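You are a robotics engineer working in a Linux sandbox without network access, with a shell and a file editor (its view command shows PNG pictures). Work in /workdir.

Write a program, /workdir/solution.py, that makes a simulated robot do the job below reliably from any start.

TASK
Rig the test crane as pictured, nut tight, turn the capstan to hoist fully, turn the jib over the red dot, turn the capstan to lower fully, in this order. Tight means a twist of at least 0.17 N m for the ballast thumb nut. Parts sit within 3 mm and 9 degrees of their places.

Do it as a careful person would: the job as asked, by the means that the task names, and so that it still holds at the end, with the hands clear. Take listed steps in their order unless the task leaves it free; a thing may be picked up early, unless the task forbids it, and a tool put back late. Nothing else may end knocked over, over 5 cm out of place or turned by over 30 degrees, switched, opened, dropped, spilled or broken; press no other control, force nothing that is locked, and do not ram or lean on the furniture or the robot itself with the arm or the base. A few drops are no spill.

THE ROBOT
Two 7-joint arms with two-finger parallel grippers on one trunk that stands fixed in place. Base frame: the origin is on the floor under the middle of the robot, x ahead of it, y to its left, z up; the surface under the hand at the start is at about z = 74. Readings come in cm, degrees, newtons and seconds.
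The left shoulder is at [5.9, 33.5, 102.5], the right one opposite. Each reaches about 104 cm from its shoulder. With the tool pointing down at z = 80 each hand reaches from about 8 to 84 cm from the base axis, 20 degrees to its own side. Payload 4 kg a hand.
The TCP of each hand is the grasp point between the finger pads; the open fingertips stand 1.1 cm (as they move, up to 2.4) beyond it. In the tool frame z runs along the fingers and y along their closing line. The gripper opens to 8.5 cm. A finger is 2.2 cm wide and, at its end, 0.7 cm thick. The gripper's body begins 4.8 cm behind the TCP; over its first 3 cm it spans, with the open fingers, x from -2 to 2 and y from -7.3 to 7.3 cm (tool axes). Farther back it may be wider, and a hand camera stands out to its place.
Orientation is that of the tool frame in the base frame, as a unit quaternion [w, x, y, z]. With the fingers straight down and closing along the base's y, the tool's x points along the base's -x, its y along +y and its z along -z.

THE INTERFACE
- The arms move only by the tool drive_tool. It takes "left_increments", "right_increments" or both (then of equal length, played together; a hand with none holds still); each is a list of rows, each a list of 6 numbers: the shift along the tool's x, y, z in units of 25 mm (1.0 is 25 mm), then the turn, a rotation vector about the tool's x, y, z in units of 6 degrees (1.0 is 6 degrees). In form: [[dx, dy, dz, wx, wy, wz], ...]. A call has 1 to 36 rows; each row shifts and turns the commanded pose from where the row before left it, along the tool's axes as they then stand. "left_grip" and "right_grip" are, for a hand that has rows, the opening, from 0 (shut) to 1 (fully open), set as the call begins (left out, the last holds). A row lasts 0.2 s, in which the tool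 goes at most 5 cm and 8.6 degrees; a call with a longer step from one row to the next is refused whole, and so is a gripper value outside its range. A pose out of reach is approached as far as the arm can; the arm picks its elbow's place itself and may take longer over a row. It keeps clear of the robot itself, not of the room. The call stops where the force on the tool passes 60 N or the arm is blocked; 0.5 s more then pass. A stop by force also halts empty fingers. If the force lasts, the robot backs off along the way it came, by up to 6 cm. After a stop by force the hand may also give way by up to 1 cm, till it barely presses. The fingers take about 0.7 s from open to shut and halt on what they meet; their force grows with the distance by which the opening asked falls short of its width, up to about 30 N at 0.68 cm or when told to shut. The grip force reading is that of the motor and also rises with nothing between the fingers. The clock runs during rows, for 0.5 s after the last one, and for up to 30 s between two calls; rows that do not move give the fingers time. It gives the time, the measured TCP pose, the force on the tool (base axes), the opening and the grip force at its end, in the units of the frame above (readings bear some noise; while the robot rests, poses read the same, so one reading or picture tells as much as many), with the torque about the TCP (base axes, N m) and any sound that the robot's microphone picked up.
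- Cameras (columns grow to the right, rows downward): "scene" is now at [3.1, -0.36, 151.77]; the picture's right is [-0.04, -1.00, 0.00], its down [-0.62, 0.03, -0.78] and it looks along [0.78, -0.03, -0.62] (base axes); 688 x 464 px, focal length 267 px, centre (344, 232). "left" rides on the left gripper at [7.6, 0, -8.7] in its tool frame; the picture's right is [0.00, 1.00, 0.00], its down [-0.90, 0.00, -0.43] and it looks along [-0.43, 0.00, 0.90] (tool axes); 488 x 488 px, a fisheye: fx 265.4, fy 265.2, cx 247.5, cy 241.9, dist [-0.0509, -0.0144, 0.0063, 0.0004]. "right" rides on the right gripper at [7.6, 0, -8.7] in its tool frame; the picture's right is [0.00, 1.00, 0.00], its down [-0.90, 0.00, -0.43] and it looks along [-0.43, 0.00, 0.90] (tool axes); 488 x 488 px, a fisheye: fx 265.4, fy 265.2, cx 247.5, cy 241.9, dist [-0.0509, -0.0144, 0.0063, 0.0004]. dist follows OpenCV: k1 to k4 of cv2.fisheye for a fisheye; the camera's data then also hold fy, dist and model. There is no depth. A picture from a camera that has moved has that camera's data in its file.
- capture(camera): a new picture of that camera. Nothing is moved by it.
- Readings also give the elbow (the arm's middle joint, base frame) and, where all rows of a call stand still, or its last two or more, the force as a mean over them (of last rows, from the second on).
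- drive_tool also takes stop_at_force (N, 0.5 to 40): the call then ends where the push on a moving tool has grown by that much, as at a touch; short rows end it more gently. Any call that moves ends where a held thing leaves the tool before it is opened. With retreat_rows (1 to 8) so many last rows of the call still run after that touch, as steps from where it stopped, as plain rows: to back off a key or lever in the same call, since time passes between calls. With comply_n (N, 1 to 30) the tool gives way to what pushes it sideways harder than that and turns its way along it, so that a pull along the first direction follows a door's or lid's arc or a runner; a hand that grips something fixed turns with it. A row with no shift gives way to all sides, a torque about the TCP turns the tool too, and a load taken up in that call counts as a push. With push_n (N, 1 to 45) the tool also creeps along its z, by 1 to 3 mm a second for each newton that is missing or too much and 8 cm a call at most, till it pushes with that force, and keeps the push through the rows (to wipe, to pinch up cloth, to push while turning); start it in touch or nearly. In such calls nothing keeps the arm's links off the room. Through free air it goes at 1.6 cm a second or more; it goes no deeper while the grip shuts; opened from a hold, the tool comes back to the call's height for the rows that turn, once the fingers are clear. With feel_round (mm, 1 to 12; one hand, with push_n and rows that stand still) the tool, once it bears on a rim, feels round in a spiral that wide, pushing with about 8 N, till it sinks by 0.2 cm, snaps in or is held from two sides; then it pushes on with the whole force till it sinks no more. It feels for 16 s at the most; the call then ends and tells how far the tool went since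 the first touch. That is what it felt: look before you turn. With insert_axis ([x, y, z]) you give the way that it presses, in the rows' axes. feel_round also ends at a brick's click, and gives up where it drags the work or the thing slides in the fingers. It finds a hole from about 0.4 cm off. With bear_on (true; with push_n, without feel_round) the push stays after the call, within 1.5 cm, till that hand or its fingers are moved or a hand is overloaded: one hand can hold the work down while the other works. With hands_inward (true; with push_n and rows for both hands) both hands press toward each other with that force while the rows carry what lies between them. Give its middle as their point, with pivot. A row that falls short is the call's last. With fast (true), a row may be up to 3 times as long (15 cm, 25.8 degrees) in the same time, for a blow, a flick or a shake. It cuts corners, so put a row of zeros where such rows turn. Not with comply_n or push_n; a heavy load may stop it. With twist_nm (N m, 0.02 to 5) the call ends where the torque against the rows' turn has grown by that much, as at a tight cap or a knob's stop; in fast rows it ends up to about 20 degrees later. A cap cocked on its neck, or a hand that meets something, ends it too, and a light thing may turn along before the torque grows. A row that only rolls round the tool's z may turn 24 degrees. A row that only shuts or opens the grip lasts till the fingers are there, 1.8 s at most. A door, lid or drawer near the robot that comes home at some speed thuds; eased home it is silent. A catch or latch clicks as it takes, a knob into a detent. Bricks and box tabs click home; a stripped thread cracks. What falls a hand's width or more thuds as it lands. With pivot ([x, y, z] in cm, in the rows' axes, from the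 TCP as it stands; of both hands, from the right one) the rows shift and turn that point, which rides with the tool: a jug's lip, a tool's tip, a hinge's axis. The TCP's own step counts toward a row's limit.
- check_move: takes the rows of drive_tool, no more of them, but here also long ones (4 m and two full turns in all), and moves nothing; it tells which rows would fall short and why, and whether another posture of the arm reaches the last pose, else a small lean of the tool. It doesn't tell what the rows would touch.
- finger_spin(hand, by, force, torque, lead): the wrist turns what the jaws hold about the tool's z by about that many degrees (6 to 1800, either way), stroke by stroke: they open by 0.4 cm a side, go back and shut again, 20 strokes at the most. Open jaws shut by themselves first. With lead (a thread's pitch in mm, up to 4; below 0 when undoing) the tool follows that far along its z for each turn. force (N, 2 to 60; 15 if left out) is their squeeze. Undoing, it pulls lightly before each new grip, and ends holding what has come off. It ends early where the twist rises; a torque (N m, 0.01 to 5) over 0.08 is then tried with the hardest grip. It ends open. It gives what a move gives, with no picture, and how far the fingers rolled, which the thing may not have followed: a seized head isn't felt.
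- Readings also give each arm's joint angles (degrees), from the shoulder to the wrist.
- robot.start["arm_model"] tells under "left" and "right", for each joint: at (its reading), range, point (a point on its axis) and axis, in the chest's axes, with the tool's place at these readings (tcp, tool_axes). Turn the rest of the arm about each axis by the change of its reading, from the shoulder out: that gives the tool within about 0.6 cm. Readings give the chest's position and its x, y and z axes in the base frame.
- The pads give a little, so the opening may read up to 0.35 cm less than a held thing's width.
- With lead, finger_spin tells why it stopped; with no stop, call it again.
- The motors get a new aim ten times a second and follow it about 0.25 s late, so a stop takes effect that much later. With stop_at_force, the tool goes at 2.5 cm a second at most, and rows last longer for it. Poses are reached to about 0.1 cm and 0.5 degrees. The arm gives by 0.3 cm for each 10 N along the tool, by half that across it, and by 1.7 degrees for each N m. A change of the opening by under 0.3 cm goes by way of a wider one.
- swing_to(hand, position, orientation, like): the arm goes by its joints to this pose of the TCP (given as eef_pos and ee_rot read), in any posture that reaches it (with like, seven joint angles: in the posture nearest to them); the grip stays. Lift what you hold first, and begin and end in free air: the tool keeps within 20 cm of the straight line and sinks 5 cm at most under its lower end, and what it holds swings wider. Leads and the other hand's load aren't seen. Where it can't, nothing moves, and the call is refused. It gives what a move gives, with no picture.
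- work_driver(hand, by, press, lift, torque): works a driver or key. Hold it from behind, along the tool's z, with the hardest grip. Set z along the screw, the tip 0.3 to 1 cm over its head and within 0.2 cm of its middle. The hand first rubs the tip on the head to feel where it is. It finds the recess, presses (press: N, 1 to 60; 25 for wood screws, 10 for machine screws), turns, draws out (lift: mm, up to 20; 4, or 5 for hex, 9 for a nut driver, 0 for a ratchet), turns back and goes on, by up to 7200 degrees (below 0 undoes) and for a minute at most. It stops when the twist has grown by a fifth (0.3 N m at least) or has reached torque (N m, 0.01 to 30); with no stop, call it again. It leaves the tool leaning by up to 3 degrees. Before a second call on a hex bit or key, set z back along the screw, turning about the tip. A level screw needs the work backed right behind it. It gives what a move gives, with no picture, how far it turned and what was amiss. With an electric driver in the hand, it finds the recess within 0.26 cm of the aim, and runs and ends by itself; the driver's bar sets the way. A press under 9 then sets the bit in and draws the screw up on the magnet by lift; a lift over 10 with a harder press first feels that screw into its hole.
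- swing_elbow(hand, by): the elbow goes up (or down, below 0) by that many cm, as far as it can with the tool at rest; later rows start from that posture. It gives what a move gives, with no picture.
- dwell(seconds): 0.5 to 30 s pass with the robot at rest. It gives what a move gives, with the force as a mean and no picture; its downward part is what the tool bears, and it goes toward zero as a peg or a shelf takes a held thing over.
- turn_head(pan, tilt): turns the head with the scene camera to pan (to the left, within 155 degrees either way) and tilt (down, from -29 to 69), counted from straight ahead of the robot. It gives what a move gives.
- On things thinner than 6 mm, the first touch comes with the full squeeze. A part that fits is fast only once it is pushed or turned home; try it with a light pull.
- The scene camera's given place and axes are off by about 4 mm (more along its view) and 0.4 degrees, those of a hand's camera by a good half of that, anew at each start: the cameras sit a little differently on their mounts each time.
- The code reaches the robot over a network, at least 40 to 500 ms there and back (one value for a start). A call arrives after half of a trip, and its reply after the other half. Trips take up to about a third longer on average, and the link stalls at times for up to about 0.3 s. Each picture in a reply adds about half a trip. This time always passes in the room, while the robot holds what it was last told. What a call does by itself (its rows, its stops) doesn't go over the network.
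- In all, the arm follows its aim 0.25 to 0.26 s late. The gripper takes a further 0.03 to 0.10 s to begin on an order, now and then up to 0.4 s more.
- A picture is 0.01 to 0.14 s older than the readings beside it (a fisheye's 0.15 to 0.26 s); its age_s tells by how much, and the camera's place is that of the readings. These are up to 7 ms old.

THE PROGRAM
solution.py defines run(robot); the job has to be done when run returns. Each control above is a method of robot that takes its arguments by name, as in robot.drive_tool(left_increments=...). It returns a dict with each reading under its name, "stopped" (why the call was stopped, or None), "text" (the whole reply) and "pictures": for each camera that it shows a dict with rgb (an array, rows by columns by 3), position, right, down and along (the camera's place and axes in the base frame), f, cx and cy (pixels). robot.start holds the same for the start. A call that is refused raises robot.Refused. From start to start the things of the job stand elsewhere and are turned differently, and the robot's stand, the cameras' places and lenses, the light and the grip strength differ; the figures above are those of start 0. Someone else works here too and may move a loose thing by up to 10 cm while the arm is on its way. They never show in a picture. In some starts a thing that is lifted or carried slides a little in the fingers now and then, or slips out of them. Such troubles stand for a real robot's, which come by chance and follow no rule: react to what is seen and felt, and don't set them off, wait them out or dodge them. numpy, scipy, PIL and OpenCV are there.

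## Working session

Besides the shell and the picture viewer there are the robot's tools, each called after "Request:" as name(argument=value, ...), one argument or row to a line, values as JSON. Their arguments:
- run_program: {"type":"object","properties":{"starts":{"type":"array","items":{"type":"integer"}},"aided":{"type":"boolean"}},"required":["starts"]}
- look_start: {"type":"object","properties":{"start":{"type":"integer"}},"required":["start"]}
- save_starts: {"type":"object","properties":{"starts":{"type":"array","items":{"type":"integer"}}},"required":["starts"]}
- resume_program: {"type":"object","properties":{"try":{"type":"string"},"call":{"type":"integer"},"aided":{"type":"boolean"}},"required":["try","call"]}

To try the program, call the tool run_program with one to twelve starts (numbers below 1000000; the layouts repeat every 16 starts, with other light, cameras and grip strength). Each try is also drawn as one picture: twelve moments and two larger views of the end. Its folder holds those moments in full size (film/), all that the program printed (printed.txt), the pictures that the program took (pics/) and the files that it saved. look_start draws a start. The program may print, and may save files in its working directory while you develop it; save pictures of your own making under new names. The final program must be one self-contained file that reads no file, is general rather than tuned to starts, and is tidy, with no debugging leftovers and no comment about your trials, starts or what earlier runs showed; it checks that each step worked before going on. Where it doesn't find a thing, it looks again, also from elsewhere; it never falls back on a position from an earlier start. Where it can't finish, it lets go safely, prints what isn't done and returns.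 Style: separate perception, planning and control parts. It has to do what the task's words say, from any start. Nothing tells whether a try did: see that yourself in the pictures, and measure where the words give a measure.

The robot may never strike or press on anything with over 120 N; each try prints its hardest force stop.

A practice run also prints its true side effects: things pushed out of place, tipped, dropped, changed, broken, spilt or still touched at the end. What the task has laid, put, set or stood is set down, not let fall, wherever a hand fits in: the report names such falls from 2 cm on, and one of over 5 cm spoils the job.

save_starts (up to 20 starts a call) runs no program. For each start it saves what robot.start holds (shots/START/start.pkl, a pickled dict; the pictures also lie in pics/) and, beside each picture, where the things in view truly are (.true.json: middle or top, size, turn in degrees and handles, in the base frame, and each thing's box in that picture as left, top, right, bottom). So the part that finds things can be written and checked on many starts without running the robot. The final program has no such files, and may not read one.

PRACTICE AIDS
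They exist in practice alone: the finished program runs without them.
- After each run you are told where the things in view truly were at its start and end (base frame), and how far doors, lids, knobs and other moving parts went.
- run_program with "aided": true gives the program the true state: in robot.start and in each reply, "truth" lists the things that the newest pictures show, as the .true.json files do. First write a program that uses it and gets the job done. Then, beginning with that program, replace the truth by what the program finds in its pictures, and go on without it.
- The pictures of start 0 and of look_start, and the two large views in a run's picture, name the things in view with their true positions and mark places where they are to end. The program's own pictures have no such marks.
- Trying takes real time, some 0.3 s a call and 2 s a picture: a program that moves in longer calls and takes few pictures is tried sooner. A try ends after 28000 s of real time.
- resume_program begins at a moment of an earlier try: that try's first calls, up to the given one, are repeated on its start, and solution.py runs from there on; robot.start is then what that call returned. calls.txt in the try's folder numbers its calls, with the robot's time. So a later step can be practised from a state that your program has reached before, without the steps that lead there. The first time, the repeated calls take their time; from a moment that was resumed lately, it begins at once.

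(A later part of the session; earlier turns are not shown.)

```bash
cd /workdir && cat src/f_control.py
```

```text
# =============================================================================
# Control: the robot's moves, each checked against its readings.
# =============================================================================

GIVE = np.array([0.015, 0.015, 0.03])
USUAL_POSTURES = {"left": [-5, 20, -30, 83, 9, 80, 0], "right": [-5, 19, -40, 84, 12, 80, 0]}


class Setback(Exception):
    """A step went wrong in a way that another attempt may mend."""


class Failure(Exception):
    """A step can't be done."""


class Body:
    """The robot and its latest readings. clicks counts the parts heard to snap home."""

    def __init__(self, robot):
        self.robot, self.readings, self.clicks = robot, robot.start, 0

    def call(self, control, **arguments):
        try:
            reply = getattr(self.robot, control)(**arguments)
        except self.robot.Refused as refusal:
            raise Setback(f"{control} was refused ({refusal})") from None
        self.readings = {**self.readings, **reply}
        self.clicks += any(line.startswith("heard") and ("snap" in line or "click" in line)
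                           for line in reply["text"].splitlines())
        return reply

    def look(self, pan, tilt):
        self.call("turn_head", pan=pan, tilt=tilt)
        self.call("dwell", seconds=0.5)
        picture = self.call("capture", camera="scene")["pictures"]["scene"]
        axes = Rotation.from_matrix(np.transpose([picture["right"], picture["down"], picture["along"]]))
        return View(picture, pose(picture["position"], axes.as_matrix()), Mount(np.eye(4)))


class Arm:
    """One arm. held is the part in its fingers, posed in the tool's frame; yaw keeps count of whole turns."""

    def __init__(self, body, side):
        self.body, self.side, self.mount = body, side, Mount(NOMINAL_MOUNT)
        self.held, self.held_width = None, 0.0
        model = body.readings["arm_model"][side]
        self.limb = Limb(np.add(body.readings["chest position"], model["point"][1]))
        self.roll_sense = -np.sign(np.dot(model["axis"][6], model["tool_axes"][2]))
        self.park = np.array([34, 42 * np.sign(self.limb.shoulder[1]), TABLE + 30, 0, 0, 0], float)
        self.yaw = self.wrist_yaw()

    def read(self, name):
        return np.array(self.body.readings[f"{self.side}_{name}"], float)

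    @property
    def tool(self):
        return pose(self.read("eef_pos"), Rotation.from_quat(np.roll(self.read("ee_rot"), -1)).as_matrix())

    @property
    def station(self):
        return station_of(self.tool, self.yaw)

    @property
    def width(self):
        return float(self.read("gripper_width").clip(0, FULL_OPENING))

    @property
    def is_contorted(self):
        return np.abs(self.read("joint angles") - USUAL_POSTURES[self.side])[:6].max() > 95

    def wrist_yaw(self):
        """The tool's yaw, roughly, as the last joint tells it."""
        return self.limb.easy_yaw(self.tool) + self.roll_sense * self.read("joint angles")[6]

    def path(self, waypoints, step=4.5, swing=8.0, pause=True):
        """Stations through the waypoints; with a pause at each, so that no corner is cut."""
        stations = [self.station]
        for waypoint in waypoints:
            if np.abs(waypoint - stations[-1]).max() > 0.01:
                stations += between(stations[-1], waypoint, step, swing) + [waypoint] * pause
        return stations[1:] or stations

    def rows(self, stations):
        changes = (inverse(a) @ b for a, b in itertools.pairwise([self.tool, *map(tool_at, stations)]))
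        return [np.r_[change[:3, 3] / 2.5, rotvec_of(change) / 6].round(5).tolist() for change in changes]

    def can_follow(self, waypoints):
        rows = self.rows(self.path(waypoints, 20, 40, pause=False))
        try:
            return "every row is in reach" in self.body.call("check_move", **{f"{self.side}_increments": rows})["text"]
        except Setback:
            return False

    def drive(self, stations, opening=None, **options):
        """Go through the stations. True if a touch or twist that the options wait for ended the move."""
        rows = self.rows(stations)
        if opening is not None:
            options[f"{self.side}_grip"] = float(np.clip(opening / FULL_OPENING, 0, 1))
        for first in range(0, len(rows), 36):
            halfway = (self.station[5] + stations[:first + 36][-1][5]) / 2
            stopped = self.body.call("drive_tool", **{f"{self.side}_increments": rows[first:first + 36]},
                                     **options)["stopped"]
            self.yaw = station_of(self.tool, halfway)[5]
            if self.held and self.width < self.held_width - 0.7:
                name, self.held = self.held.shape.name, None
                raise Setback(f"the {name} slipped out of the {self.side} hand")
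            if stopped and not self.held and "left the tool" in stopped:
                return False
            if stopped and ("stop_at_force" in options or "twist_nm" in options):
                return True
            if stopped:
                raise Setback(f"the {self.side} arm was stopped ({stopped})")
        return False

    def is_at(self, station, distance, angle):
        error = difference(tool_at(station), self.tool)
        return np.linalg.norm(error[:3]) < distance and np.linalg.norm(error[3:]) < angle

    def travel(self, way, opening=None):
        """Follow a route. Its way down starts afresh from where the tool has really come to."""
        for leg in (way[:-1], way[-1:]):
            if opening is not None or not self.is_at(leg[-1], 0.2, 1) or len(leg) > 1:
                self.drive(self.path(leg), opening)
            if not self.is_at(leg[-1], 2, 5):
                raise Setback(f"the {self.side} hand fell short of its aim")
            opening = None

    def settle(self, station, tolerance=0.05):
        """Go to a station close by, and trim the pose till it is exact across the tool."""
        self.drive(self.path([station]))
        for _ in range(3):
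            error = station - self.station
            if np.hypot(*error[:2]) < tolerance and np.abs(error[3:]).max() < 0.6:
                break
            self.drive([self.station + 0.6 * error])

    def feel(self, station, force=4.0, step=0.2):
        """Go slowly toward a station. True if the tool touched something on the way."""
        return self.drive(self.path([station], step, 3, pause=False), stop_at_force=force)

    def ease(self):
        """Give way to what pushes the tool, till next to no force is left."""
        self.drive([offset(self.station, GIVE * self.read("contact_force"))])

    def press(self, force):
        self.drive([self.station] * 4, push_n=force)
        self.ease()

    def resists_pull(self, lift):
        """Pull lightly at the held part. If it is loose it comes up by the lift."""
        return self.feel(offset(self.station, lift * Z), 3.0, 0.1)

    def set_fingers(self, opening):
        self.drive([self.station], opening)

    def grip(self, held, width):
        self.set_fingers(0)
        if abs(self.width - width) > 0.45:
            self.set_fingers(width + 1.5)
            raise Setback(f"the {self.side} hand didn't get a proper hold of the {held.shape.name}")
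        self.held, self.held_width = held, self.width

    def release(self, spare):
        self.held = None
        self.set_fingers(self.width + spare)

    def withdraw(self, distance):
        self.drive(self.path([backed(self.station, distance)], 2.0))

    def spin(self, angle, pitch, torque):
        """Screw on what is between the jaws. True once it bears the torque."""
        reply = self.body.call("finger_spin", hand=self.side, by=angle, lead=pitch, torque=torque)
        self.yaw = self.wrist_yaw()
        return "torque asked for" in reply["text"]

    def look(self):
        picture = self.body.call("capture", camera=self.side)["pictures"][self.side]
        return View(picture, self.tool, self.mount, self.width)

    def rise_clear(self):
        """From a pose high over the table: up, and back toward the trunk, before anything is known."""
        high = offset(self.station, Z * max(0, TABLE + 35 - self.station[2]))
        self.drive(self.path([high, np.r_[self.park[:2], high[2], self.park[3:]]]))

    def swing(self, station):
        """Go by the joints to a station, in the usual posture. False if there is no way."""
        orientation = np.roll(Rotation.from_matrix(tool_at(station)[:3, :3]).as_quat(), 1)
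        try:
            self.body.call("swing_to", hand=self.side, position=station[:3].tolist(),
                           orientation=orientation.tolist(), like=USUAL_POSTURES[self.side])
        except Setback:
            return False
        self.yaw = self.wrist_yaw()
        return True

    def reset_posture(self):
        """At the parking pose, bring the arm into the usual posture. A longer swing leaves it more room."""
        outward = np.sign(self.park[1])
        for up, ahead, aside in itertools.product((0, 12, 24), (0, 10), (0, 12)):
            if self.swing(offset(self.park, (ahead, outward * aside, up))):
                return


class Bench:
    """Both arms at the table: moves that keep clear of all that is known. One arm works at a time."""

    def __init__(self, robot):
        self.body = Body(robot)
        self.left, self.right = Arm(self.body, "left"), Arm(self.body, "right")
        self.world, self.working = None, None

    def room(self, arm, without=None):
        other = self.left if arm is self.right else self.right
        return Room(self.world, arm.limb, [Thing(thing.shape, other.tool) for thing in hand(other.width)], without)

    def use(self, arm):
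        if self.working is not arm:
            self.park()
        self.working = arm

    def park(self):
        arm = self.working
        if arm:
            self.go(arm, arm.park)
            self.working = None
            arm.reset_posture()

    def way(self, arm, goal, opening=None, onward=()):
        """A free way to the goal that the arm can follow, as well as the waypoints after it; or None."""
        self.use(arm)
        opening = opening or arm.width
        load = hand(arm.width, opening, held=arm.held)
        ways = self.room(arm).routes(arm.station, goal, load, hand(opening))
        return next((way for way in ways if way and arm.can_follow([*way, *onward])), None)

    def go(self, arm, goal, opening=None):
        way = self.way(arm, goal, opening)
        if not way:
            raise Setback(f"the {arm.side} hand has no free way to its aim")
        arm.travel(way, opening)

    def views(self, arm, target, count, distance, slant=26, yaw=None):
        """Up to so many pictures of a target, from different sides."""
        if arm is self.working and arm.is_contorted and not arm.held:
            self.park()
        self.use(arm)
        opening, views = None if arm.held else 1.0, []
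        for _ in range(count):
            stations = viewpoints(self.room(arm), arm.station, hand(opening or arm.width, held=arm.held),
                                  target, distance, slant, [view.eye for view in views], yaw)
            way = next(filter(None, (self.way(arm, station, opening) for station in itertools.islice(stations, 8))),
                       None)
            if not way:
                break
            arm.travel(way, opening)
            views.append(arm.look())
        return views

    def set_down(self, arm, station):
        """Lower the held part at a station till the table bears it, and let go."""
        self.go(arm, offset(station, 2.5 * Z))
        if not arm.feel(offset(station, -1.5 * Z), 3.0):
            raise Setback(f"the {arm.held.shape.name} didn't meet the table")
        self.world.loose.append(Thing(arm.held.shape, arm.tool @ arm.held.pose))
        arm.release(1.5)
        arm.withdraw(4.5)

    def empty_hand(self):
        """Lift the working hand clear. A part that is fast stays where it is; one that isn't is set down."""
        arm = self.working
        if not arm:
            return
        if arm.held and arm.feel(offset(arm.station, 1.2 * Z), 5.0):
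            arm.release(0.8)
        if not arm.held:
            arm.withdraw(3)
            return
        for station in ways_to_let_go(arm.held, arm.width, self.room(arm), arm.station):
            if self.way(arm, offset(station, 2.5 * Z), onward=[station]):
                return self.set_down(arm, station)
        raise Setback(f"there is no place to set the {arm.held.shape.name} down")

    def persist(self, step, attempts):
        """Run a step, given the attempt's number, till it meets no setback."""
        for attempt in range(attempts):
            try:
                if attempt:
                    self.empty_hand()
                return step(attempt)
            except Setback as setback:
                print(f"Setback: {setback}.")
                if attempt == attempts - 1:
                    raise

    def retire(self):
        """Let go of what is still held, and bring the hand clear of the work."""
        try:
            if self.working and self.working.held:
                self.persist(lambda attempt: attempt or self.empty_hand(), 3)
            self.persist(lambda _: self.park(), 3)
        except Setback:
            print("A hand could not be brought clear.")
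```

```bash
cd /workdir && cat src/d_world.py
```

```text
# =============================================================================
# Perception: what stands where on the table.
# =============================================================================


class World:
    """The things found so far. The fitted parts are posed in the crane's frame, the loose ones in the
    base frame. doubt is how far the fixtures may be off."""

    def __init__(self, crane, dot, board, leaflet):
        self.crane, self.dot, self.board, self.leaflet = crane, dot, board, leaflet
        self.site = Thing(SITE, crane.pose)
        self.fitted, self.loose, self.doubt = [], [], 1.5

    def move_crane(self, frame):
        """The jib turns by itself, but the site shifts with it."""
        shift = frame[:3, 3] - self.crane.pose[:3, 3]
        self.site, self.dot = (Thing(thing.shape, shifted(thing.pose, shift)) for thing in (self.site, self.dot))
        self.crane = Thing(self.crane.shape, frame)

    def add_fitted(self, part):
        self.fitted.append(part)
        solids = [*self.crane.shape.solids, *(Placed(part.pose, solid) for solid in part.shape.solids)]
        self.crane = Thing(Shape(CRANE.name, solids, CRANE.spacing, *CRANE.cues), self.crane.pose)

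    def on_crane(self, thing):
        return Thing(thing.shape, self.crane.pose @ thing.pose)

    def fixtures(self):
        return [thing for thing in (self.crane, self.site, self.board, self.leaflet) if thing]

    def details(self):
        return [Thing(ROPE, self.crane.pose), Thing(BOARD_PINS, self.board.pose)]

    def clutter(self, colour=""):
        """What could be taken for a part of that colour; not the plain surfaces that one may lie on."""
        known = [Thing(CRANE if colour == "green" else WORKS, self.crane.pose), self.leaflet, *self.details(),
                 *map(self.on_crane, self.fitted)]
        if colour == "red":
            known.append(Thing(DOT_SURROUND, self.dot.pose))
        elif colour != "yellow":
            known.append(Thing(TRACKS, self.site.pose))
        return [thing for thing in known if thing]

    def parts_near(self, spot):
        """The loose parts within a hand's width of a spot, nearest first."""
        return sorted((part for part in self.loose if level_distance(part.middle, spot) < 7.5),
                      key=lambda part: level_distance(part.middle, spot))

    def ground(self, points):
        """Height of the surface under each point."""
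        points = np.atleast_2d(points)
        heights = np.full(len(points), TABLE)
        for thing in (self.board, self.site, self.crane):
            slab = thing.shape.solids[0]
            local = apply(inverse(thing.pose), points)
            over = ((local[:, :2] > slab.low[:2]) & (local[:, :2] < slab.high[:2])).all(1)
            if thing is self.crane:
                over &= local[:, 2] > -1
            heights[over] = thing.pose[2, 3] + slab.high[2]
        return heights

    def ground_seen(self, eye, spot):
        """Height of the surface on which a small thing lies that shows toward the spot."""
        line = eye + np.outer((TABLE + 1 + np.arange(8, -0.1, -0.2) - eye[2]) / (spot[2] - eye[2]), spot - eye)
        heights = self.ground(line)
        return heights[np.argmax(line[:, 2] <= heights + 1.1)]

    def has_room_for(self, part):
        """Whether the part's middle is outside all that stands there already."""
        return not any(solid.contains(apply(inverse(thing.pose), part.middle))
                       for thing in self.fixtures() for solid in thing.shape.solids)

    def lies_level(self, part):
        """Whether the part's foot is on one surface, not across an edge."""
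        corners = part.corners
        foot = corners[corners[:, 2] < corners[:, 2].min() + 0.9]
        return np.ptp(self.ground(np.r_[foot, [part.middle]])) < 0.1


def laid(shape, rotation, eye, toward, ground):
    """The shape so turned, lying on the ground with its mark on the sight line from the eye."""
    lift = -((shape.corners - shape.mark) @ rotation[2]).min()
    mark = eye + (toward - eye) * (ground + lift - eye[2]) / (toward[2] - eye[2])
    return pose(mark - rotation @ shape.mark, rotation)


def resting_turns(shape, spacing=15):
    for up in shape.rests:
        if abs(up[2]) > 0.999:
            period = shape.period
        else:
            period = 180 if shape is SLAB else 360
        yield [turn(Z * yaw) @ turn(swing_onto(up, Z)) for yaw in range(0, max(period, 1), spacing)]


def guesses(shapes, view, spot, ground, others, eye):
    """Resting poses of the shapes near a spot that fit the view, best first."""
    found = []
    for shape in shapes:
        for turns in resting_turns(shape):
            poses = [laid(shape, rotation, eye, spot, ground) for rotation in turns]
            poses, scores = slide(shape, poses, view, others, shape.play)
            peaks = (scores >= np.roll(scores, 1)) & (scores >= np.roll(scores, -1))
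            found += [(Thing(shape, poses[i]), scores[i]) for i in np.flatnonzero(peaks)]
    return [thing for thing, _ in sorted(found, key=lambda pair: -pair[1])]


def refind(thing, views, others, span, swing):
    """A level thing, looked for within a span of its pose and within a swing of its heading."""
    turned = [thing.moved(np.r_[0, 0, 0, 0, 0, yaw]).pose for yaw in np.arange(-swing, swing + 0.1, 2.0)]
    poses, scores = slide(thing.shape, turned, views[0], others, span)
    best, = adjust([Thing(thing.shape, poses[scores.argmax()])], [slack(1, 0.01, 0.01, 3)], views, others, (5, 3, 2))
    return judge(best, views, others)


def find_fixture(shape, view, height, others, centre=(65, 0), span=55):
    """A level thing whose origin is at that height, within a span of the centre; None if it doesn't show."""
    matches = []
    coloured = shape.patches[shape.colours == shape.cues[0], 0].mean(0)
    for spot, area in blobs(view, shape.cues[0], centre, span, height + coloured[2], others)[:3]:
        if area > 2 * shape.radius:
            for guess in guesses([shape], view, spot, height + shape.bounds.low[2], others, spot + 100 * Z)[:2]:
                matches.append(refind(guess, [view], others, 3, 8))
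    matches = [match for match in matches if match.rim > 0.3]
    return max(matches, key=lambda match: match.score).thing if matches else None


def find_world(view):
    """The fixtures in a picture of the whole table; None unless it shows those that the job needs."""
    crane = find_fixture(CRANE, view, TABLE + DECK_HEIGHT, [])
    if not crane:
        return None
    dot = find_fixture(DOT, view, TABLE + PLATE_HEIGHT, [crane], crane.pose[:3, 3], JIB_REACH + 2)
    board = find_fixture(BOARD, view, TABLE, [crane])
    if not dot or not board:
        return None
    return World(crane, dot, board, find_fixture(LEAFLET, view, TABLE, [crane, board, Thing(SITE, crane.pose)]))


def fit_part(guess, views, world, others):
    """The guess made exact. It is kept level unless it lies across an edge or clearly leans."""
    ground = world.ground(guess.middle)[0]
    guess = Thing(guess.shape, shifted(guess.pose, Z * (ground - guess.corners[:, 2].min())))
    level, = adjust([guess], [slack(0.6, 0.1, 0.3, 10)], views, others, (5, 3, 2))
    free, = adjust([level], [slack(0.6, 0.5, 12, 10)], views, others, (4, 4, 3, 2))
    level, free = judge(level, views, others), judge(free, views, others)
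    margin = 0.1 if world.lies_level(level.thing) else 0.0
    return free if free.score > level.score + margin * abs(level.score) else level


def fit_propped(match, views, world, others):
    """A match for a part that is propped up on something, if that fits clearly better than the one given."""
    ground, fits = world.ground(match.thing.middle)[0], []
    for axis in ring(6):
        start = match.thing.moved(np.r_[0, 0, 0, 25 * axis])
        start = Thing(start.shape, shifted(start.pose, Z * (ground - start.corners[:, 2].min())))
        fit, = adjust([start], [slack(0.6, 0.5, 12, 10)], views, others, (6, 4, 4, 3, 2))
        fits.append(judge(fit, views, others))
    best = max(fits, key=lambda fit: fit.score)
    return best if best.score > match.score + 0.15 * abs(match.score) + 1 else match


def merit(match):
    """A match's score; where the pictures leave a doubt, a part is taken to stand the right way up."""
    return match.score + 0.05 * abs(match.score) * (match.thing.tilt < 30)


def is_convincing(match, world):
    return (match.shown > 0.6 and min(match.colour, match.rim) > 0.4 and min(match.colour, 0.8) + match.rim > 1.2
            and world.has_room_for(match.thing))


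def recognise(shapes, views, spot, world, others, earlier=()):
    """The part that best explains what the first view shows toward a spot; earlier ones are tried too."""
    ground = world.ground_seen(views[0].eye, spot)
    tried = [*guesses(shapes, views[0], spot, ground, others, views[0].eye)[:6], *earlier]
    return max((fit_part(guess, views, world, others) for guess in tried), key=merit)


# The colours that give parts away: the parts that have them, and the patch's least and greatest area.
GIVEAWAYS = {"yellow": ((SLAB, NUT), 0.8, 70), "green": ((HOOD, CAB), 1.5, 70), "red": ((KNOB,), 2, 25),
             "roof": ((CAB,), 5, 18)}


def lookalikes(shape):
    return next((shapes for shapes, _, _ in GIVEAWAYS.values() if shape in shapes), (shape,))


def scan_colours(view, centre, span, world, wanted):
    """Coloured parts not yet known, within a span of the centre, of the wanted kinds or like them."""
    found = []
    for colour, (shapes, least, most) in GIVEAWAYS.items():
        tried = []
        while set(shapes) & set(wanted) and len(tried) < 8:
            known = world.loose + found
            patches = blobs(view, colour, centre, span, TABLE + 1.5, world.clutter(colour) + known)
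            spots = [spot for spot, area in patches
                     if least < area < most and all(level_distance(spot, old) > 1 for old in tried)]
            if not spots:
                break
            tried.append(spots[0])
            match = recognise(shapes, [view], spots[0], world, world.fixtures() + known)
            is_new = all(level_distance(match.thing.middle, part.middle) > 1.5 for part in known)
            if is_new and is_convincing(match, world):
                found.append(match.thing)
    return found


def find_stack(views, centre, span, world):
    """The exhaust stack within a span of the centre, or None. It mirrors what is round it, so only its dark
    tip gives it away; the tip's height tells whether it stands."""
    first, others, matches = views[0], world.fixtures() + world.loose, []
    tips = specks(views, centre, span, world.clutter() + world.loose)
    standing = [(tip, height) for tip in tips for height in tip[2] - world.ground(tip) if 2.3 < height < 4.4]
    lying = [(tip, height) for tip in tips for height in tip[2] - np.unique(world.ground(tip + 2.2 * ring(8)))
             if 0.2 < height < 1.5]
    for tip, height in standing[:3] + lying[:3]:
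        witnesses = sorted((view for view in views if is_witness(view, tip, first) and view.sees(tip[None], others)[0]),
                           key=lambda view: np.linalg.norm(view.eye - tip))
        tried = [guess for guess in guesses([STACK], first, tip, tip[2] - height, others, first.eye)
                 if (guess.tilt < 45) == (height > 2)]
        matches += [fit_part(guess, [first, *witnesses[:2]], world, others) for guess in tried[:3]]
    matches = [match for match in matches if match.score > 1.5 and match.colour > 0.6 and match.shown > 0.6
               and match.rim > (0.3 if match.thing.tilt < 45 else 0.45)]
    return max(matches, key=merit).thing if matches else None


def examine(part, views, world):
    """What close views show where a part was seen, exactly; None if they show no part there."""
    if part.shape is STACK:
        return find_stack(views, part.mark, 4, world)
    match = recognise(lookalikes(part.shape), views, part.middle, world, world.fixtures() + world.loose, [part])
    if match.rim < 0.7:
        match = fit_propped(match, views, world, world.fixtures() + world.loose)
    return match.thing if is_convincing(match, world) else None


def fit_held(held, view, others):
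    """A part as it really sits in the fingers, which leave it free to slide and tip only along their pads.
    One view hardly tells a shift to the side from sinking: a small one is taken as the first, a large one
    as the second."""
    tool = view.carrier

    def fit(start, sideways, sinking, tipping):
        spread = np.array([sideways, 0.03, sinking, 0.3, tipping, 0.3])
        thing, = adjust([Thing(held.shape, tool @ start)], [spread], [view], others, (6, 4, 3, 2), axes=tool[:3, :3])
        return replace(judge(thing, [view], others), thing=Thing(held.shape, inverse(tool) @ thing.pose))

    match, sunk = fit(held.pose, 0.2, 0.1, 0.3), fit(shifted(held.pose, 0.4 * Z), 0.03, 0.3, 0.3)
    if sunk.thing.middle[2] > held.middle[2] + 0.27 and sunk.score > match.score - 0.05 * abs(match.score):
        match = sunk
    tipped = fit(match.thing.pose, 0.1, 0.1, 4.0)
    return tipped if tipped.score > match.score + 0.1 * abs(match.score) + 0.3 else match


def fit_on_peg(part, lead_in, views, world):
    """The best match for a part at its home on the crane, or up to its lead-in above that."""
    others = world.fixtures()
    home = world.on_crane(part)
    fits = [adjust([home.moved(np.r_[0, 0, gap, 0, 0, 0])], [slack(0.1, 0.2, 1.5, 2)], views, others, (4, 3, 2))[0]
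            for gap in np.arange(0, lead_in + 0.2, 0.4)]
    return max((judge(fit, views, others) for fit in fits), key=lambda match: match.score)


def gap_over_home(part, lead_in, views, world):
    """How far above its home a part sits on its peg; None if it isn't there. A slab has to show very
    clearly, as the one under it looks much the same."""
    match = fit_on_peg(part, lead_in, views, world)
    error = match.thing.middle - world.on_crane(part).middle
    shows = match.colour > 0.45 and match.rim > 0.35 and (part.shape is not SLAB or match.colour + match.rim > 1.45)
    return max(0.0, error[2]) if shows and np.hypot(*error[:2]) < 0.4 and error[2] > -0.35 else None


def hook_height(views, world):
    """How high over the deck the hook block hangs; None if it doesn't show."""
    hook = Thing(HOOK, world.crane.pose @ pose((JIB_REACH, 0, 0)))
    others = [Thing(TRACKS, world.site.pose), world.crane]
    offsets = np.concatenate([grid(0.3, 0.1) + Z * height for height in np.arange(-2.6, 6.7, 0.1)])
    best = None
    for height in np.arange(-2, 6.1, 2.0):
        near = offsets[np.abs(offsets[:, 2] - height) <= 1] - Z * height
        there = shifted(hook.pose, Z * height)
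        scores = sum(rate(HOOK, there[None], view, others, near)[0][0] for view in views)
        match = judge(Thing(HOOK, shifted(there, near[scores.argmax()])), views, others)
        best = match if best is None or match.score > best.score else best
    return best.thing.pose[2, 3] - world.crane.pose[2, 3] if best.colour > 0.5 else None
```

```bash
cd /workdir && cat dev/hooks.py dev/ed.py; ls; ls tries | tail -15; sed -n 1,200p dev/mock.py
```

```text
# ---- development hooks ----
import pickle, time, traceback, sys
_LOG = open("log.txt", "w", buffering=1)
_REP = open("replies.pkl", "wb")
_S = {"n": 0, "truth": [], "pic": 0, "cpu": time.process_time(), "bench": None}
_NAMES = {"ballast slab": "ballast slab", "thumb nut": "ballast thumb nut", "engine hood": "engine hood",
          "exhaust stack": "exhaust stack", "cab": "crane cab", "capstan knob": "capstan knob", "crane": "jib",
          "parts board": "crane parts board"}
def _log(*a): print(*a, file=_LOG)
def _r(v, n=2): return np.round(np.asarray(v, float), n).tolist()
_print = print
def print(*a, **k):
    if "file" not in k: _print("#####", *a, file=_LOG); a = ("%.0f" % _S.get("clock", 0),) + a
    _print(*a, **k)
def _stack():
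    names = []; f = sys._getframe(2)
    while f:
        n = f.f_code.co_name
        if n not in ("call", "_call", "<lambda>", "persist", "job", "run", "_run", "inner", "<module>", "drive", "<genexpr>", "_persist") and f.f_globals is globals(): names.append(n)
        f = f.f_back
    return ">".join(names[::-1][-4:])
_old_call = Body.call
def _call(self, control, **arguments):
    cpu = time.process_time() - _S["cpu"]
    try:
        reply = _old_call(self, control, **arguments)
    except Setback as e:
        pickle.dump((control, arguments, str(e)), _REP); _log("REFUSED", control, e); raise
    _S["n"] += 1
    if type(self.robot).__name__ not in ("R", "Mock"): pickle.dump((control, arguments, dict(reply)), _REP); _REP.flush()
    if reply.get("truth"):
        t = reply["truth"]; _S["truth"] = t["things"] if isinstance(t, dict) else t
    _S["clock"] = self.readings["clock"]
    side = arguments.get("hand") or arguments.get("camera") or ("left" if "left_increments" in arguments else "right")
    extra = [l for l in reply["text"].split("\n") if l and not l.startswith(("left_", "right_", "chest", "head pan", "clock", "truth"))]
    extra = "|".join(extra).replace("the force on the tool changed by as much as was asked; the commanded pose now lies on the row's line, as far along as the tool got", "TOUCH")
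    short = {k: (len(v) if "increments" in k else _r(v)) for k, v in arguments.items() if k not in ("hand", "camera", "like", "orientation")}
    line = "%d t=%.1f cpu=%.1f %s %s %s %s" % (_S["n"], _S["clock"], cpu, _stack(), control, side[0], " ".join("%s=%s" % (k.replace(side + "_", "")[:6], v) for k, v in short.items()))
    b = _S["bench"]
    if b and side in ("left", "right") and control not in ("check_move", "capture"):
        arm = getattr(b, side)
        line += " -> %s F%s M%s w%.2f j%s" % (_r(arm.station), _r(arm.read("contact_force"), 1), _r(arm.read("wrist_torque")), arm.width, [int(j) for j in arm.read("joint angles")])
    if control == "capture": _S["pic"] += 1; extra = "PIC %d" % _S["pic"]
    _log(line, extra[:400])
    _S["cpu"] = time.process_time()
    return reply
Body.call = _call
def _thing(t):
    if t is None: return "None"
    s = "%s %s yaw %.1f tilt %.1f" % (t.shape.name, _r(t.pose[:3, 3] if t.shape.name == "crane" else t.middle), heading(t.pose[:3, 0]), t.tilt)
    c = [u for u in _S["truth"] if u["name"] == _NAMES.get(t.shape.name)]
    if c:
        key = "pivot" if t.shape.name == "crane" else "centre"; mine = t.pose[:3, 3] if key == "pivot" else t.middle
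        u = min(c, key=lambda u: np.linalg.norm(mine - u[key]))
        s += " ERR %s tyaw %s ttilt %s" % (_r(mine - u[key]), u.get("yaw", u.get("now")), u.get("tilt"))
    return s
def _show(r, name, a):
    if isinstance(r, Match):
        t = Thing(r.thing.shape, a[1].carrier @ r.thing.pose) if name == "fit_held" else r.thing
        return "%s score %.1f col %.2f rim %.2f shown %.2f" % (_thing(t), r.score, r.colour, r.rim, r.shown) + (" HELD d%s" % _r(difference(r.thing.pose, a[0].pose)) if name == "fit_held" else "")
    if isinstance(r, Thing): return _thing(r)
    if isinstance(r, list): return " ; ".join(_show(x, name, a) for x in r)
    return str(r)
def _wrap(name, owner=None):
    old = getattr(owner, name) if owner else globals()[name]
    def inner(*a, **k):
        r = old(*a, **k)
        if name != "judge" or sys._getframe(1).f_code.co_name in ("pick", "calibrate"): _log("   *", name, _show(r, name, a))
        return r
    setattr(owner, name, inner) if owner else globals().__setitem__(name, inner)
for _n in ("recognise", "fit_held", "refind", "fit_on_peg", "hook_height", "scan_colours", "find_stack", "judge"): _wrap(_n)
for _n in ("lower", "engage", "gap_on_peg"): _wrap(_n, Fitter)
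_old_init = Bench.__init__
def _init(self, robot): _old_init(self, robot); _S["bench"] = self
Bench.__init__ = _init
_old_run = run
def run(robot):
    if type(robot).__name__ not in ("R", "Mock"): pickle.dump(dict(robot.start), _REP)
    try:
        _old_run(robot)
    except Exception:
        print(traceback.format_exc()[-1500:])
    print("calls", _S["n"], "pics", _S["pic"], "cpu %.0f" % time.process_time())
_ST = open("states.pkl", "wb")
_old_look = Arm.look
def _look(self):
    v = _old_look(self); w = _S["bench"].world
    P = lambda t: t and (t.shape.name, t.pose)
    pickle.dump(dict(pic=_S["pic"], side=self.side, carrier=v.carrier, mount=self.mount.frame, width=self.width, where=_stack(), held=P(self.held),
        crane=w.crane.pose, site=w.site.pose, dot=w.dot.pose, board=w.board.pose, leaflet=w.leaflet and w.leaflet.pose, fitted=len(w.fitted), loose=[P(t) for t in w.loose]), _ST); _ST.flush()
    return v
Arm.look = _look
def sub(path, old, new):
    path='/workdir/src/'+path; s=open(path).read()
    assert s.count(old)==1, (path, s.count(old), old[:70])
    open(path,'w').write(s.replace(old,new))
def cut(path, a, b, new):
    """replace from marker a up to (not including) marker b"""
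    path='/workdir/src/'+path; s=open(path).read()
    assert s.count(a)==1, (path, s.count(a), a)
    i=s.index(a); j=s.index(b,i+1) if b else len(s)
    open(path,'w').write(s[:i]+new+s[j:])
build.sh
clean.py
dev
pics
runs
shots
solution.py
src
start0
tab.py
"""kinematic mock: truth-based perception, crude contacts; tests flow and planners"""
import sys,os,pickle,json,time
os.makedirs('/tmp/mock%s'%sys.argv[1],exist_ok=True); os.chdir('/tmp/mock%s'%sys.argv[1])
exec(compile(open('/workdir/solution.py').read(),'solution.py','exec'))
NAMES={'ballast slab':SLAB,'ballast thumb nut':NUT,'engine hood':HOOD,'exhaust stack':STACK,'crane cab':CAB,'capstan knob':KNOB}
import glob
def layout(n):
    T={}
    for f in glob.glob('/workdir/shots/%d/pics/*.true.json'%n):
        for t in json.load(open(f))['things']: T[t['name'],tuple(t['centre'])]=t
    return list(T.values())
class Mock:
    replay=1
    class Refused(Exception): pass
    def __init__(s,n):
        s.start=pickle.load(open('/workdir/shots/%d/start.pkl'%n,'rb')); s.R=dict(s.start); L=layout(n)
        piv=[t for t in L if t['name']=='jib'][0]['pivot']; s.crane=pose(piv,turn(Z*-90))
        s.w=World(Thing(CRANE,s.crane),Thing(DOT,s.crane@pose((-7.4,12.85,-5.38))),Thing(BOARD,pose((piv[0]+3.5,piv[1]+32,74))),Thing(LEAFLET,pose((piv[0]+31,piv[1]+16,74))))
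        s.parts=[]
        for t in L:
            if t['name'] in NAMES:
                sh=NAMES[t['name']]; R=turn(Z*t['yaw'])
                if t['tilt']>45: R=R@turn(Y*90)
                elif t['tilt']>0:
                    loc=apply(inverse(s.w.board.pose),t['centre']); k=int(abs(loc[1])-10.5>abs(loc[0])-12.5); out=s.w.board.pose[:3,k]*np.sign(loc[k])
                    R=turn(np.cross(Z,out)*t['tilt'])@R
                s.parts.append(Thing(sh,pose(np.array(t['centre'])-R@sh.middle,R)))
        s.T={h:pose(s.R[h+'_eef_pos'],Rotation.from_quat(np.roll(s.R[h+'_ee_rot'],-1)).as_matrix()) for h in('left','right')}
        s.held={}; s.cap=0; s.yaw={}
    def reply(s,stopped=None,text=''):
        b=_S['bench']
        for h,T in s.T.items():
            s.R[h+'_eef_pos']=T[:3,3]; s.R[h+'_ee_rot']=np.roll(Rotation.from_matrix(T[:3,:3]).as_quat(),1); s.R[h+'_contact_force']=[0,0,0]
            arm=getattr(b,h); e=arm.limb.easy_yaw(T); j=list(s.R[h+'_joint angles']); j[6]=arm.roll_sense*(station_of(T,e+arm.roll_sense*j[6])[5]-e)
            if abs(j[6])>175: _log('J7 OVER',h,j[6]); s.over=getattr(s,'over',0)+1
            s.R[h+'_joint angles']=j
        return {**s.R,'stopped':stopped,'text':text,'pictures':{c:None for c in('scene','left','right')}}
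    def check_move(s,**k):
        rows=list(k.values())[0]; assert len(rows)<=36,len(rows)
        h=list(k)[0].split('_')[0]; T=s.T[h]; limb=getattr(_S['bench'],h).limb
        for r in rows:
            r=np.array(r); T=T@pose(r[:3]*2.5,turn(r[3:]*6))
            if limb.forearm(T)[1]>72.8: return s.reply(text='short')
        return s.reply(text='every row is in reach')
    def swing_to(s,hand,position,orientation,like):
        s.T[hand]=pose(position,Rotation.from_quat(np.roll(orientation,-1)).as_matrix()); s.R[hand+'_joint angles']=list(like); return s.reply()
    def turn_head(s,**k): return s.reply()
    def dwell(s,**k): return s.reply()
    def capture(s,**k): return s.reply()
    def finger_spin(s,**k): return s.reply(text='torque asked for')
    def drive_tool(s,**k):
        h='left' if 'left_increments' in k else 'right'; rows=k[h+'_increments']; assert 1<=len(rows)<=36
        text=''
        if h+'_grip' in k:
            w=k[h+'_grip']*8.5; p=min(s.parts,key=lambda p:np.linalg.norm(p.middle-s.T[h][:3,3])); H=inverse(s.T[h])@p.pose
            pw=np.ptp(apply(H,p.shape.corners)[:,1])
            if w<pw-.05 and np.linalg.norm(p.middle-s.T[h][:3,3])<3: s.held[h]=(p,H); w=pw
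            else: s.held.pop(h,0)
            s.R[h+'_gripper_width']=w
        for r in rows:
            r=np.array(r); assert np.linalg.norm(r[:3])*2.5<=5 and np.linalg.norm(r[3:])*6<=8.6,r
            s.R['clock']+=.2
            N=s.T[h]@pose(r[:3]*2.5,turn(r[3:]*6))
            if h in s.held:
                p,H=s.held[h]; q=Thing(p.shape,N@H); loc=apply(inverse(s.crane),q.pose[:3,3]); dz=N[2,3]-s.T[h][2,3]
                f=FITTINGS[min(7,len(s.w.fitted))]; on=level_distance(loc,f.home)<.3
                if 'twist_nm' in k:
                    c=s.cap+r[5]*6
                    if not 0<=c<=300: return s.reply('twist')
                    s.cap=c
                if 'stop_at_force' in k:
                    if dz<-1e-3 and (q.corners[:,2].min()<74-.05 or on and loc[2]<f.home[2]+(0 if f.shape is SLAB else .6)-.05): return s.reply('touch')
                    if dz>1e-3 and on and f.shape is NUT: return s.reply('touch')
                    if k['stop_at_force']==15:
                        o=s.crane; s.crane=nudged(s.crane,np.r_[0,0,0,0,0,-r[5]*6])
                        for u in s.parts: u.pose=s.crane@inverse(o)@u.pose
                if 'push_n' in k and on and f.shape is not NUT: N=shifted(N,Z*(f.home[2]-loc[2])); text='heard: snap'
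                p.pose=N@H
            if k.get('stop_at_force')==10:
                o=s.crane; d=wrap(heading(N[:3,3]-o[:3,3])+180-heading(o[:3,0])); d=np.sign(d)*max(0,abs(d)-3.2); s.crane=nudged(s.crane,np.r_[0,0,0,0,0,d])
                for u in s.parts: u.pose=s.crane@inverse(o)@u.pose
            s.T[h]=N; s.reply()
        s.R['clock']+=.6
        return s.reply(text=text)
class V:
    def __init__(s,p,carrier,mount,width=None): s.carrier,s.mount,s.in_front=carrier,mount,[]
    eye=property(lambda s:(s.carrier@s.mount.frame)[:3,3])
View=V
Body.look=lambda s,a,b:None
find_world=lambda v:M.w
def refind(t,*a): return Match(Thing(t.shape,M.crane) if t.shape.name=='crane' else t,1,1,1,1)
adjust=lambda things,*a,**k:things
judge=lambda t,*a:Match(t,1,1,1,1)
def find_stack(views,c,span,world): return next((t for t in scan_colours(views[0],c,span,world,0,True) if t.shape is STACK),None)
def scan_colours(view,c,span,world,wanted,stack=False): return [Thing(p.shape,p.pose) for p in M.parts if (stack or p.shape is not STACK) and np.abs(p.middle-c)[:2].max()<span and p.middle[2]<79 and all(level_distance(p.middle,q.middle)>1.5 for q in world.loose)]
def recognise(sh,views,spot,*a):
    p=min(M.parts,key=lambda p:np.linalg.norm(p.middle-spot)); return Match(Thing(p.shape,p.pose),1,1,1,1)
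fit_held=lambda held,*a:Match(held,1,1,1,1)
fit_on_peg=lambda part,l,v,w:Match(w.on_crane(part),1,1,1,1)
hook_height=lambda v,w:HOOK_LOWERED+M.cap/300*7.85
M=Mock(int(sys.argv[1])); _print(len(M.parts),'parts')
if len(sys.argv)>2: exec(sys.argv[2])
run(M)
_print('over',getattr(M,'over',0))ls: cannot access 'tries': No such file or directory
```

```bash
cd /workdir && cat dev/lg.sh; ls runs | tail -14; grep -n "heard" runs/024_start322/*/log.txt runs/024_start322/log.txt 2>/dev/null | cut -c1-330
```

```text
#!/bin/sh
grep -v "check_move.*every row" runs/$1/log.txt | sed 's/|\?\(left\|right\) joints allow[^|]*//; s/ j\[[^]]*\]//; s/cpu=[0-9.]* //; s/drive_tool //; s/increm=/n/; s/, /,/g'
023_start306
023_start311
024_start307
024_start308
024_start309
024_start310
024_start322
024_start327
024_start328
024_start329
024_start330
024_start331
024_start333
024_start335
runs/024_start322/log.txt:589:473 t=780.8 cpu=0.0 insert>engage>lower>feel drive_tool r increm=8 stop_a=4.0 -> [66.31, -14.44, 83.43, -0.12, 0.23, 0.57] F[0.9, 0.1, -2.4] M[-0.02, -0.09, -0.01] w5.00 j[16, 54, -1, 58, 1, 67, -17] right joints allow a turn about the tool's z of: [180.0, -220.0]|heard: snap|stopped in row 8 (right
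runs/024_start322/log.txt:669:540 t=874.5 cpu=0.0 insert>engage>lower>feel drive_tool r increm=8 stop_a=4.0 -> [66.31, -15.64, 86.45, -0.0, 0.11, 0.34] F[0.4, 0.1, 0.5] M[0.03, -0.03, 0.0] w1.26 j[15, 52, 0, 57, 0, 69, -15] right joints allow a turn about the tool's z of: [180.0, -210.0]|heard: snap|stopped in row 8 (right hand)
runs/024_start322/log.txt:747:605 t=964.2 cpu=0.0 insert>engage>lower>feel drive_tool r increm=8 stop_a=4.0 -> [58.6, -15.21, 84.53, 0.0, -0.0, 179.89] F[4.0, 2.1, -2.8] M[-0.08, 0.4, -0.07] w3.82 j[-3, 52, -43, 78, 37, 64, 135] right joints allow a turn about the tool's z of: [360.0, -50.0]|heard: snap|stopped in row 8 (right h
runs/024_start322/log.txt:831:673 t=1050.8 cpu=0.0 insert>engage>lower>feel drive_tool r increm=9 stop_a=4.0 -> [62.49, -9.2, 86.69, 0.32, -0.0, 89.84] F[-0.1, 1.7, -2.4] M[0.01, 0.0, -0.01] w2.95 j[5, 56, -40, 61, 34, 73, 47] right joints allow a turn about the tool's z of: [260.0, -140.0]|heard: snap|stopped in row 9 (right ha
runs/024_start322/log.txt:989:810 t=1248.2 cpu=0.0 wind>turn_capstan>twist_knob drive_tool r increm=17 twist_=0.15 -> [59.54, -14.18, 87.1, -0.3, -0.41, 54.67] F[-4.0, -3.3, -0.5] M[-0.05, 0.09, -0.01] w2.97 j[0, 49, -37, 73, 30, 66, 14] right joints allow a turn about the tool's z of: [240.0, -180.0]|heard: pop
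runs/024_start322/log.txt:990:811 t=1255.7 cpu=0.0 wind>turn_capstan>twist_knob drive_tool r increm=34 twist_=0.07 -> [59.54, -14.17, 86.64, 0.0, -0.0, 104.54] F[-1.8, -3.6, 2.6] M[-0.07, 0.0, 0.01] w2.97 j[-3, 53, -47, 73, 39, 69, 58] right joints allow a turn about the tool's z of: [290.0, -130.0]|heard: snap
```

```bash
cd /workdir && for f in runs/02[234]_start*/log.txt; do echo "$f: $(grep -o 'heard[^|]*' $f | sort | uniq -c | tr '\n' ';')"; done 2>/dev/null | cut -c1-200; sed -n 1,80p dev/lib.py
```

```text
runs/022_start204/log.txt:       4 heard: snap;
runs/022_start205/log.txt:       4 heard: snap;
runs/022_start211/log.txt:       4 heard: snap;
runs/022_start212/log.txt:       4 heard: snap;
runs/022_start214/log.txt:       4 heard: snap;
runs/023_start296/log.txt:       4 heard: snap;
runs/023_start297/log.txt:       4 heard: snap;
runs/023_start298/log.txt:       4 heard: snap;
runs/023_start299/log.txt:       4 heard: snap;
runs/023_start300/log.txt:       4 heard: snap;
runs/023_start301/log.txt:       4 heard: snap;
runs/023_start302/log.txt:       4 heard: snap;
runs/023_start303/log.txt:       4 heard: snap;
runs/023_start304/log.txt:       4 heard: snap;
runs/023_start305/log.txt:       4 heard: snap;
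runs/023_start306/log.txt:       4 heard: snap;
runs/023_start311/log.txt:       4 heard: snap;
runs/024_start307/log.txt:       4 heard: snap;
runs/024_start308/log.txt:       4 heard: snap;
runs/024_start309/log.txt:       4 heard: snap;
runs/024_start310/log.txt:       4 heard: snap;
runs/024_start322/log.txt:       1 heard: pop;      5 heard: snap;
runs/024_start327/log.txt:       4 heard: snap;
runs/024_start328/log.txt:       4 heard: snap;
runs/024_start329/log.txt:       4 heard: snap;
runs/024_start330/log.txt:       4 heard: snap;
runs/024_start331/log.txt:       4 heard: snap;
runs/024_start333/log.txt:       4 heard: snap;
runs/024_start335/log.txt:       4 heard: snap;      2 heard: thud;
import sys,time,glob,json,pickle
sys.path.insert(0,'/workdir/dev')
for _f in sorted(glob.glob('/workdir/src/[a-g]_*.py')): exec(compile(open(_f).read(),_f,'exec'))
import geo
def cam_frame(c): return pose(c['position'],geo.axes(c).T)
def mkview(d,mount=None):
    if d.get('model')!='fisheye': return View(d,cam_frame(d),Mount(np.eye(4)))
    return View(d,cam_frame(d)@inverse(NOMINAL_MOUNT),mount or Mount(NOMINAL_MOUNT),d.get('width',8.5))
def T_(t): return t['things'] if isinstance(t,dict) else t
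NAMES={SLAB:'ballast slab',NUT:'ballast thumb nut',HOOD:'engine hood',STACK:'exhaust stack',CAB:'crane cab',KNOB:'capstan knob'}
def draw(view,things,crop=None,N=488,others=()):
    im=(view.image*255).astype(np.uint8);k=1;c=np.zeros(2)
    if crop is not None:
        uv=view.project(crop.corners);c=(uv.min(0)+uv.max(0))/2;h=(uv.max(0)-uv.min(0)).max()/2*1.2+8;k=N/2/h
        A=np.array([[k,0,N/2-k*c[0]],[0,k,N/2-k*c[1]]]);im=cv2.warpAffine(im,A,(N,N),flags=cv2.INTER_CUBIC);c=A[:,2]
    im=np.ascontiguousarray(im)
    for t in things:
        p=view.outline(t.shape,t.pose[None],[o for o in others if o is not t])[1]
        for a in view.project(p): cv2.circle(im,tuple(int(x) for x in np.round((a*k+c)*8)),5 if crop is None else 8,(255,0,255),-1,cv2.LINE_AA,3)
    return im
BYNAME={s.name:s for s in NAMES}
def loadall(p):
    out=[]
    with open(p,'rb') as f:
        while True:
            try: out.append(pickle.load(f))
            except EOFError: return out
class Run:
    def __init__(s,name):
        s.name=name; d='/workdir/runs/'+name; s.pics={}; n=0
        for c,a,r in loadall(d+'/replies.pkl')[1:]:
            if c=='capture' and not isinstance(r,str):
                n+=1; s.pics[n]=(r['pictures'][a['camera']],T_(r.get('truth') or []))
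        s.states={x['pic']:x for x in loadall(d+'/states.pkl')}
        s.final={x['side']:x['mount'] for x in s.states.values()}
    def view(s,n):
        x=s.states[n]; return View(s.pics[n][0],x['carrier'],Mount(s.final[x['side']]),x['width'])
    def world(s,n):
        x=s.states[n]; w=World(Thing(CRANE,x['crane']),Thing(DOT,x['dot']),Thing(BOARD,x['board']),Thing(LEAFLET,x['leaflet']) if x['leaflet'] is not None else None)
        w.site=Thing(SITE,x['site']); w.doubt=0
        for f in FITTINGS[:x['fitted']]: w.add_fitted(f.part)
        w.loose=[Thing(BYNAME[a],b) for a,b in x['loose']]; return w
    def truth(s,n,name=None): return [t for t in s.pics[n][1] if name in (None,t['name'])]
    def held(s,n): a,b=s.states[n]['held']; return Thing(BYNAME[a],b)
def crop(view,p,half,N=240):
    uv=view.project(np.array(p,float)); h=half*view.focal[0]/np.linalg.norm(view.eye-p); k=N/2/h
    A=np.array([[k,0,N/2-k*uv[0]],[0,k,N/2-k*uv[1]]]); return cv2.warpAffine((view.image*255).astype(np.uint8),A,(N,N),flags=cv2.INTER_CUBIC)
import re
from PIL import Image
class OldRun:
    def __init__(s,name,piv):
        s.d='/workdir/runs/'+name; s.states={}; w={}; s.piv=piv; s.mounts={}
        s.files=sorted((f for f in glob.glob(s.d+'/pics/*.png') if '/000_' not in f),key=lambda f:int(f.split('/')[-1].split('_')[0]))
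        for l in open(s.d+'/log.txt'):
            m=re.search(r'drive_tool (\w) .* w([0-9.]+) j',l)
            if m: w[m[1]]=float(m[2])
            m=re.search(r'cpu=\S+ (\S+) capture (\w)  PIC (\d+)',l)
            if m: s.states[int(m[3])]=dict(where=m[1],width=w.get(m[2]),side=m[2])
    def view(s,n):
        f=s.files[n-1]; d=json.load(open(f[:-4]+'.json')); d['rgb']=np.array(Image.open(f).convert('RGB')); d['width']=s.states[n]['width']
        return mkview(d,s.mounts.get(s.states[n]['side']))
    def calibrate(s):
        import os
        f='/tmp/cal_%s.pkl'%s.d.split('/')[-1]; w=s.world()
        if os.path.exists(f):
            a,b,c,d,e=pickle.load(open(f,'rb')); s.mounts={'r':Mount(a),'l':Mount(b)}; w.crane=Thing(CRANE,c); w.site=Thing(SITE,c); w.board=Thing(BOARD,d); w.dot=Thing(DOT,e); return w
        s.mounts={'r':Mount(NOMINAL_MOUNT),'l':Mount(NOMINAL_MOUNT)}
        R=[s.view(n) for n,x in s.states.items() if 'calib' in x['where'] and x['side']=='r'][-8:]
        L=[s.view(n) for n,x in s.states.items() if 'calib' in x['where'] and x['side']=='l'][:4]
        crane,=adjust([w.crane],[slack(0.6,0.01,0.03,1)],R,[],(8,6,4,3,2,2),s.mounts['r'])
        w.crane,w.site=crane,Thing(SITE,crane.pose); w.dot=refind(w.dot,R,[crane],2,0).thing
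        w.board,_=adjust([w.board,crane],[slack(0.6,0.01,0.03,1),slack(0.03,0.01,0.03,0.1)],L,[],(8,6,4,3,2,2),s.mounts['l'])
        pickle.dump((s.mounts['r'].frame,s.mounts['l'].frame,crane.pose,w.board.pose,w.dot.pose),open(f,'wb')); return w
    def world(s,n=0):
        c=pose((*s.piv,80.68),turn(Z*-90)); w=World(Thing(CRANE,c),Thing(DOT,c@pose((-7.4,12.85,-5.38))),Thing(BOARD,pose((s.piv[0]+3.5,s.piv[1]+32,74))),Thing(LEAFLET,pose((s.piv[0]+31,s.piv[1]+16,74)))); w.doubt=0; return w
class Clean(OldRun):
    """pictures of a run without dev hooks"""
    def __init__(s,name,piv):
        s.d='/workdir/runs/'+name; s.piv=piv; s.mounts={}
        s.files=sorted((f for f in glob.glob(s.d+'/pics/*.png') if '/000_' not in f),key=lambda f:int(f.split('/')[-1].split('_')[0]))
```

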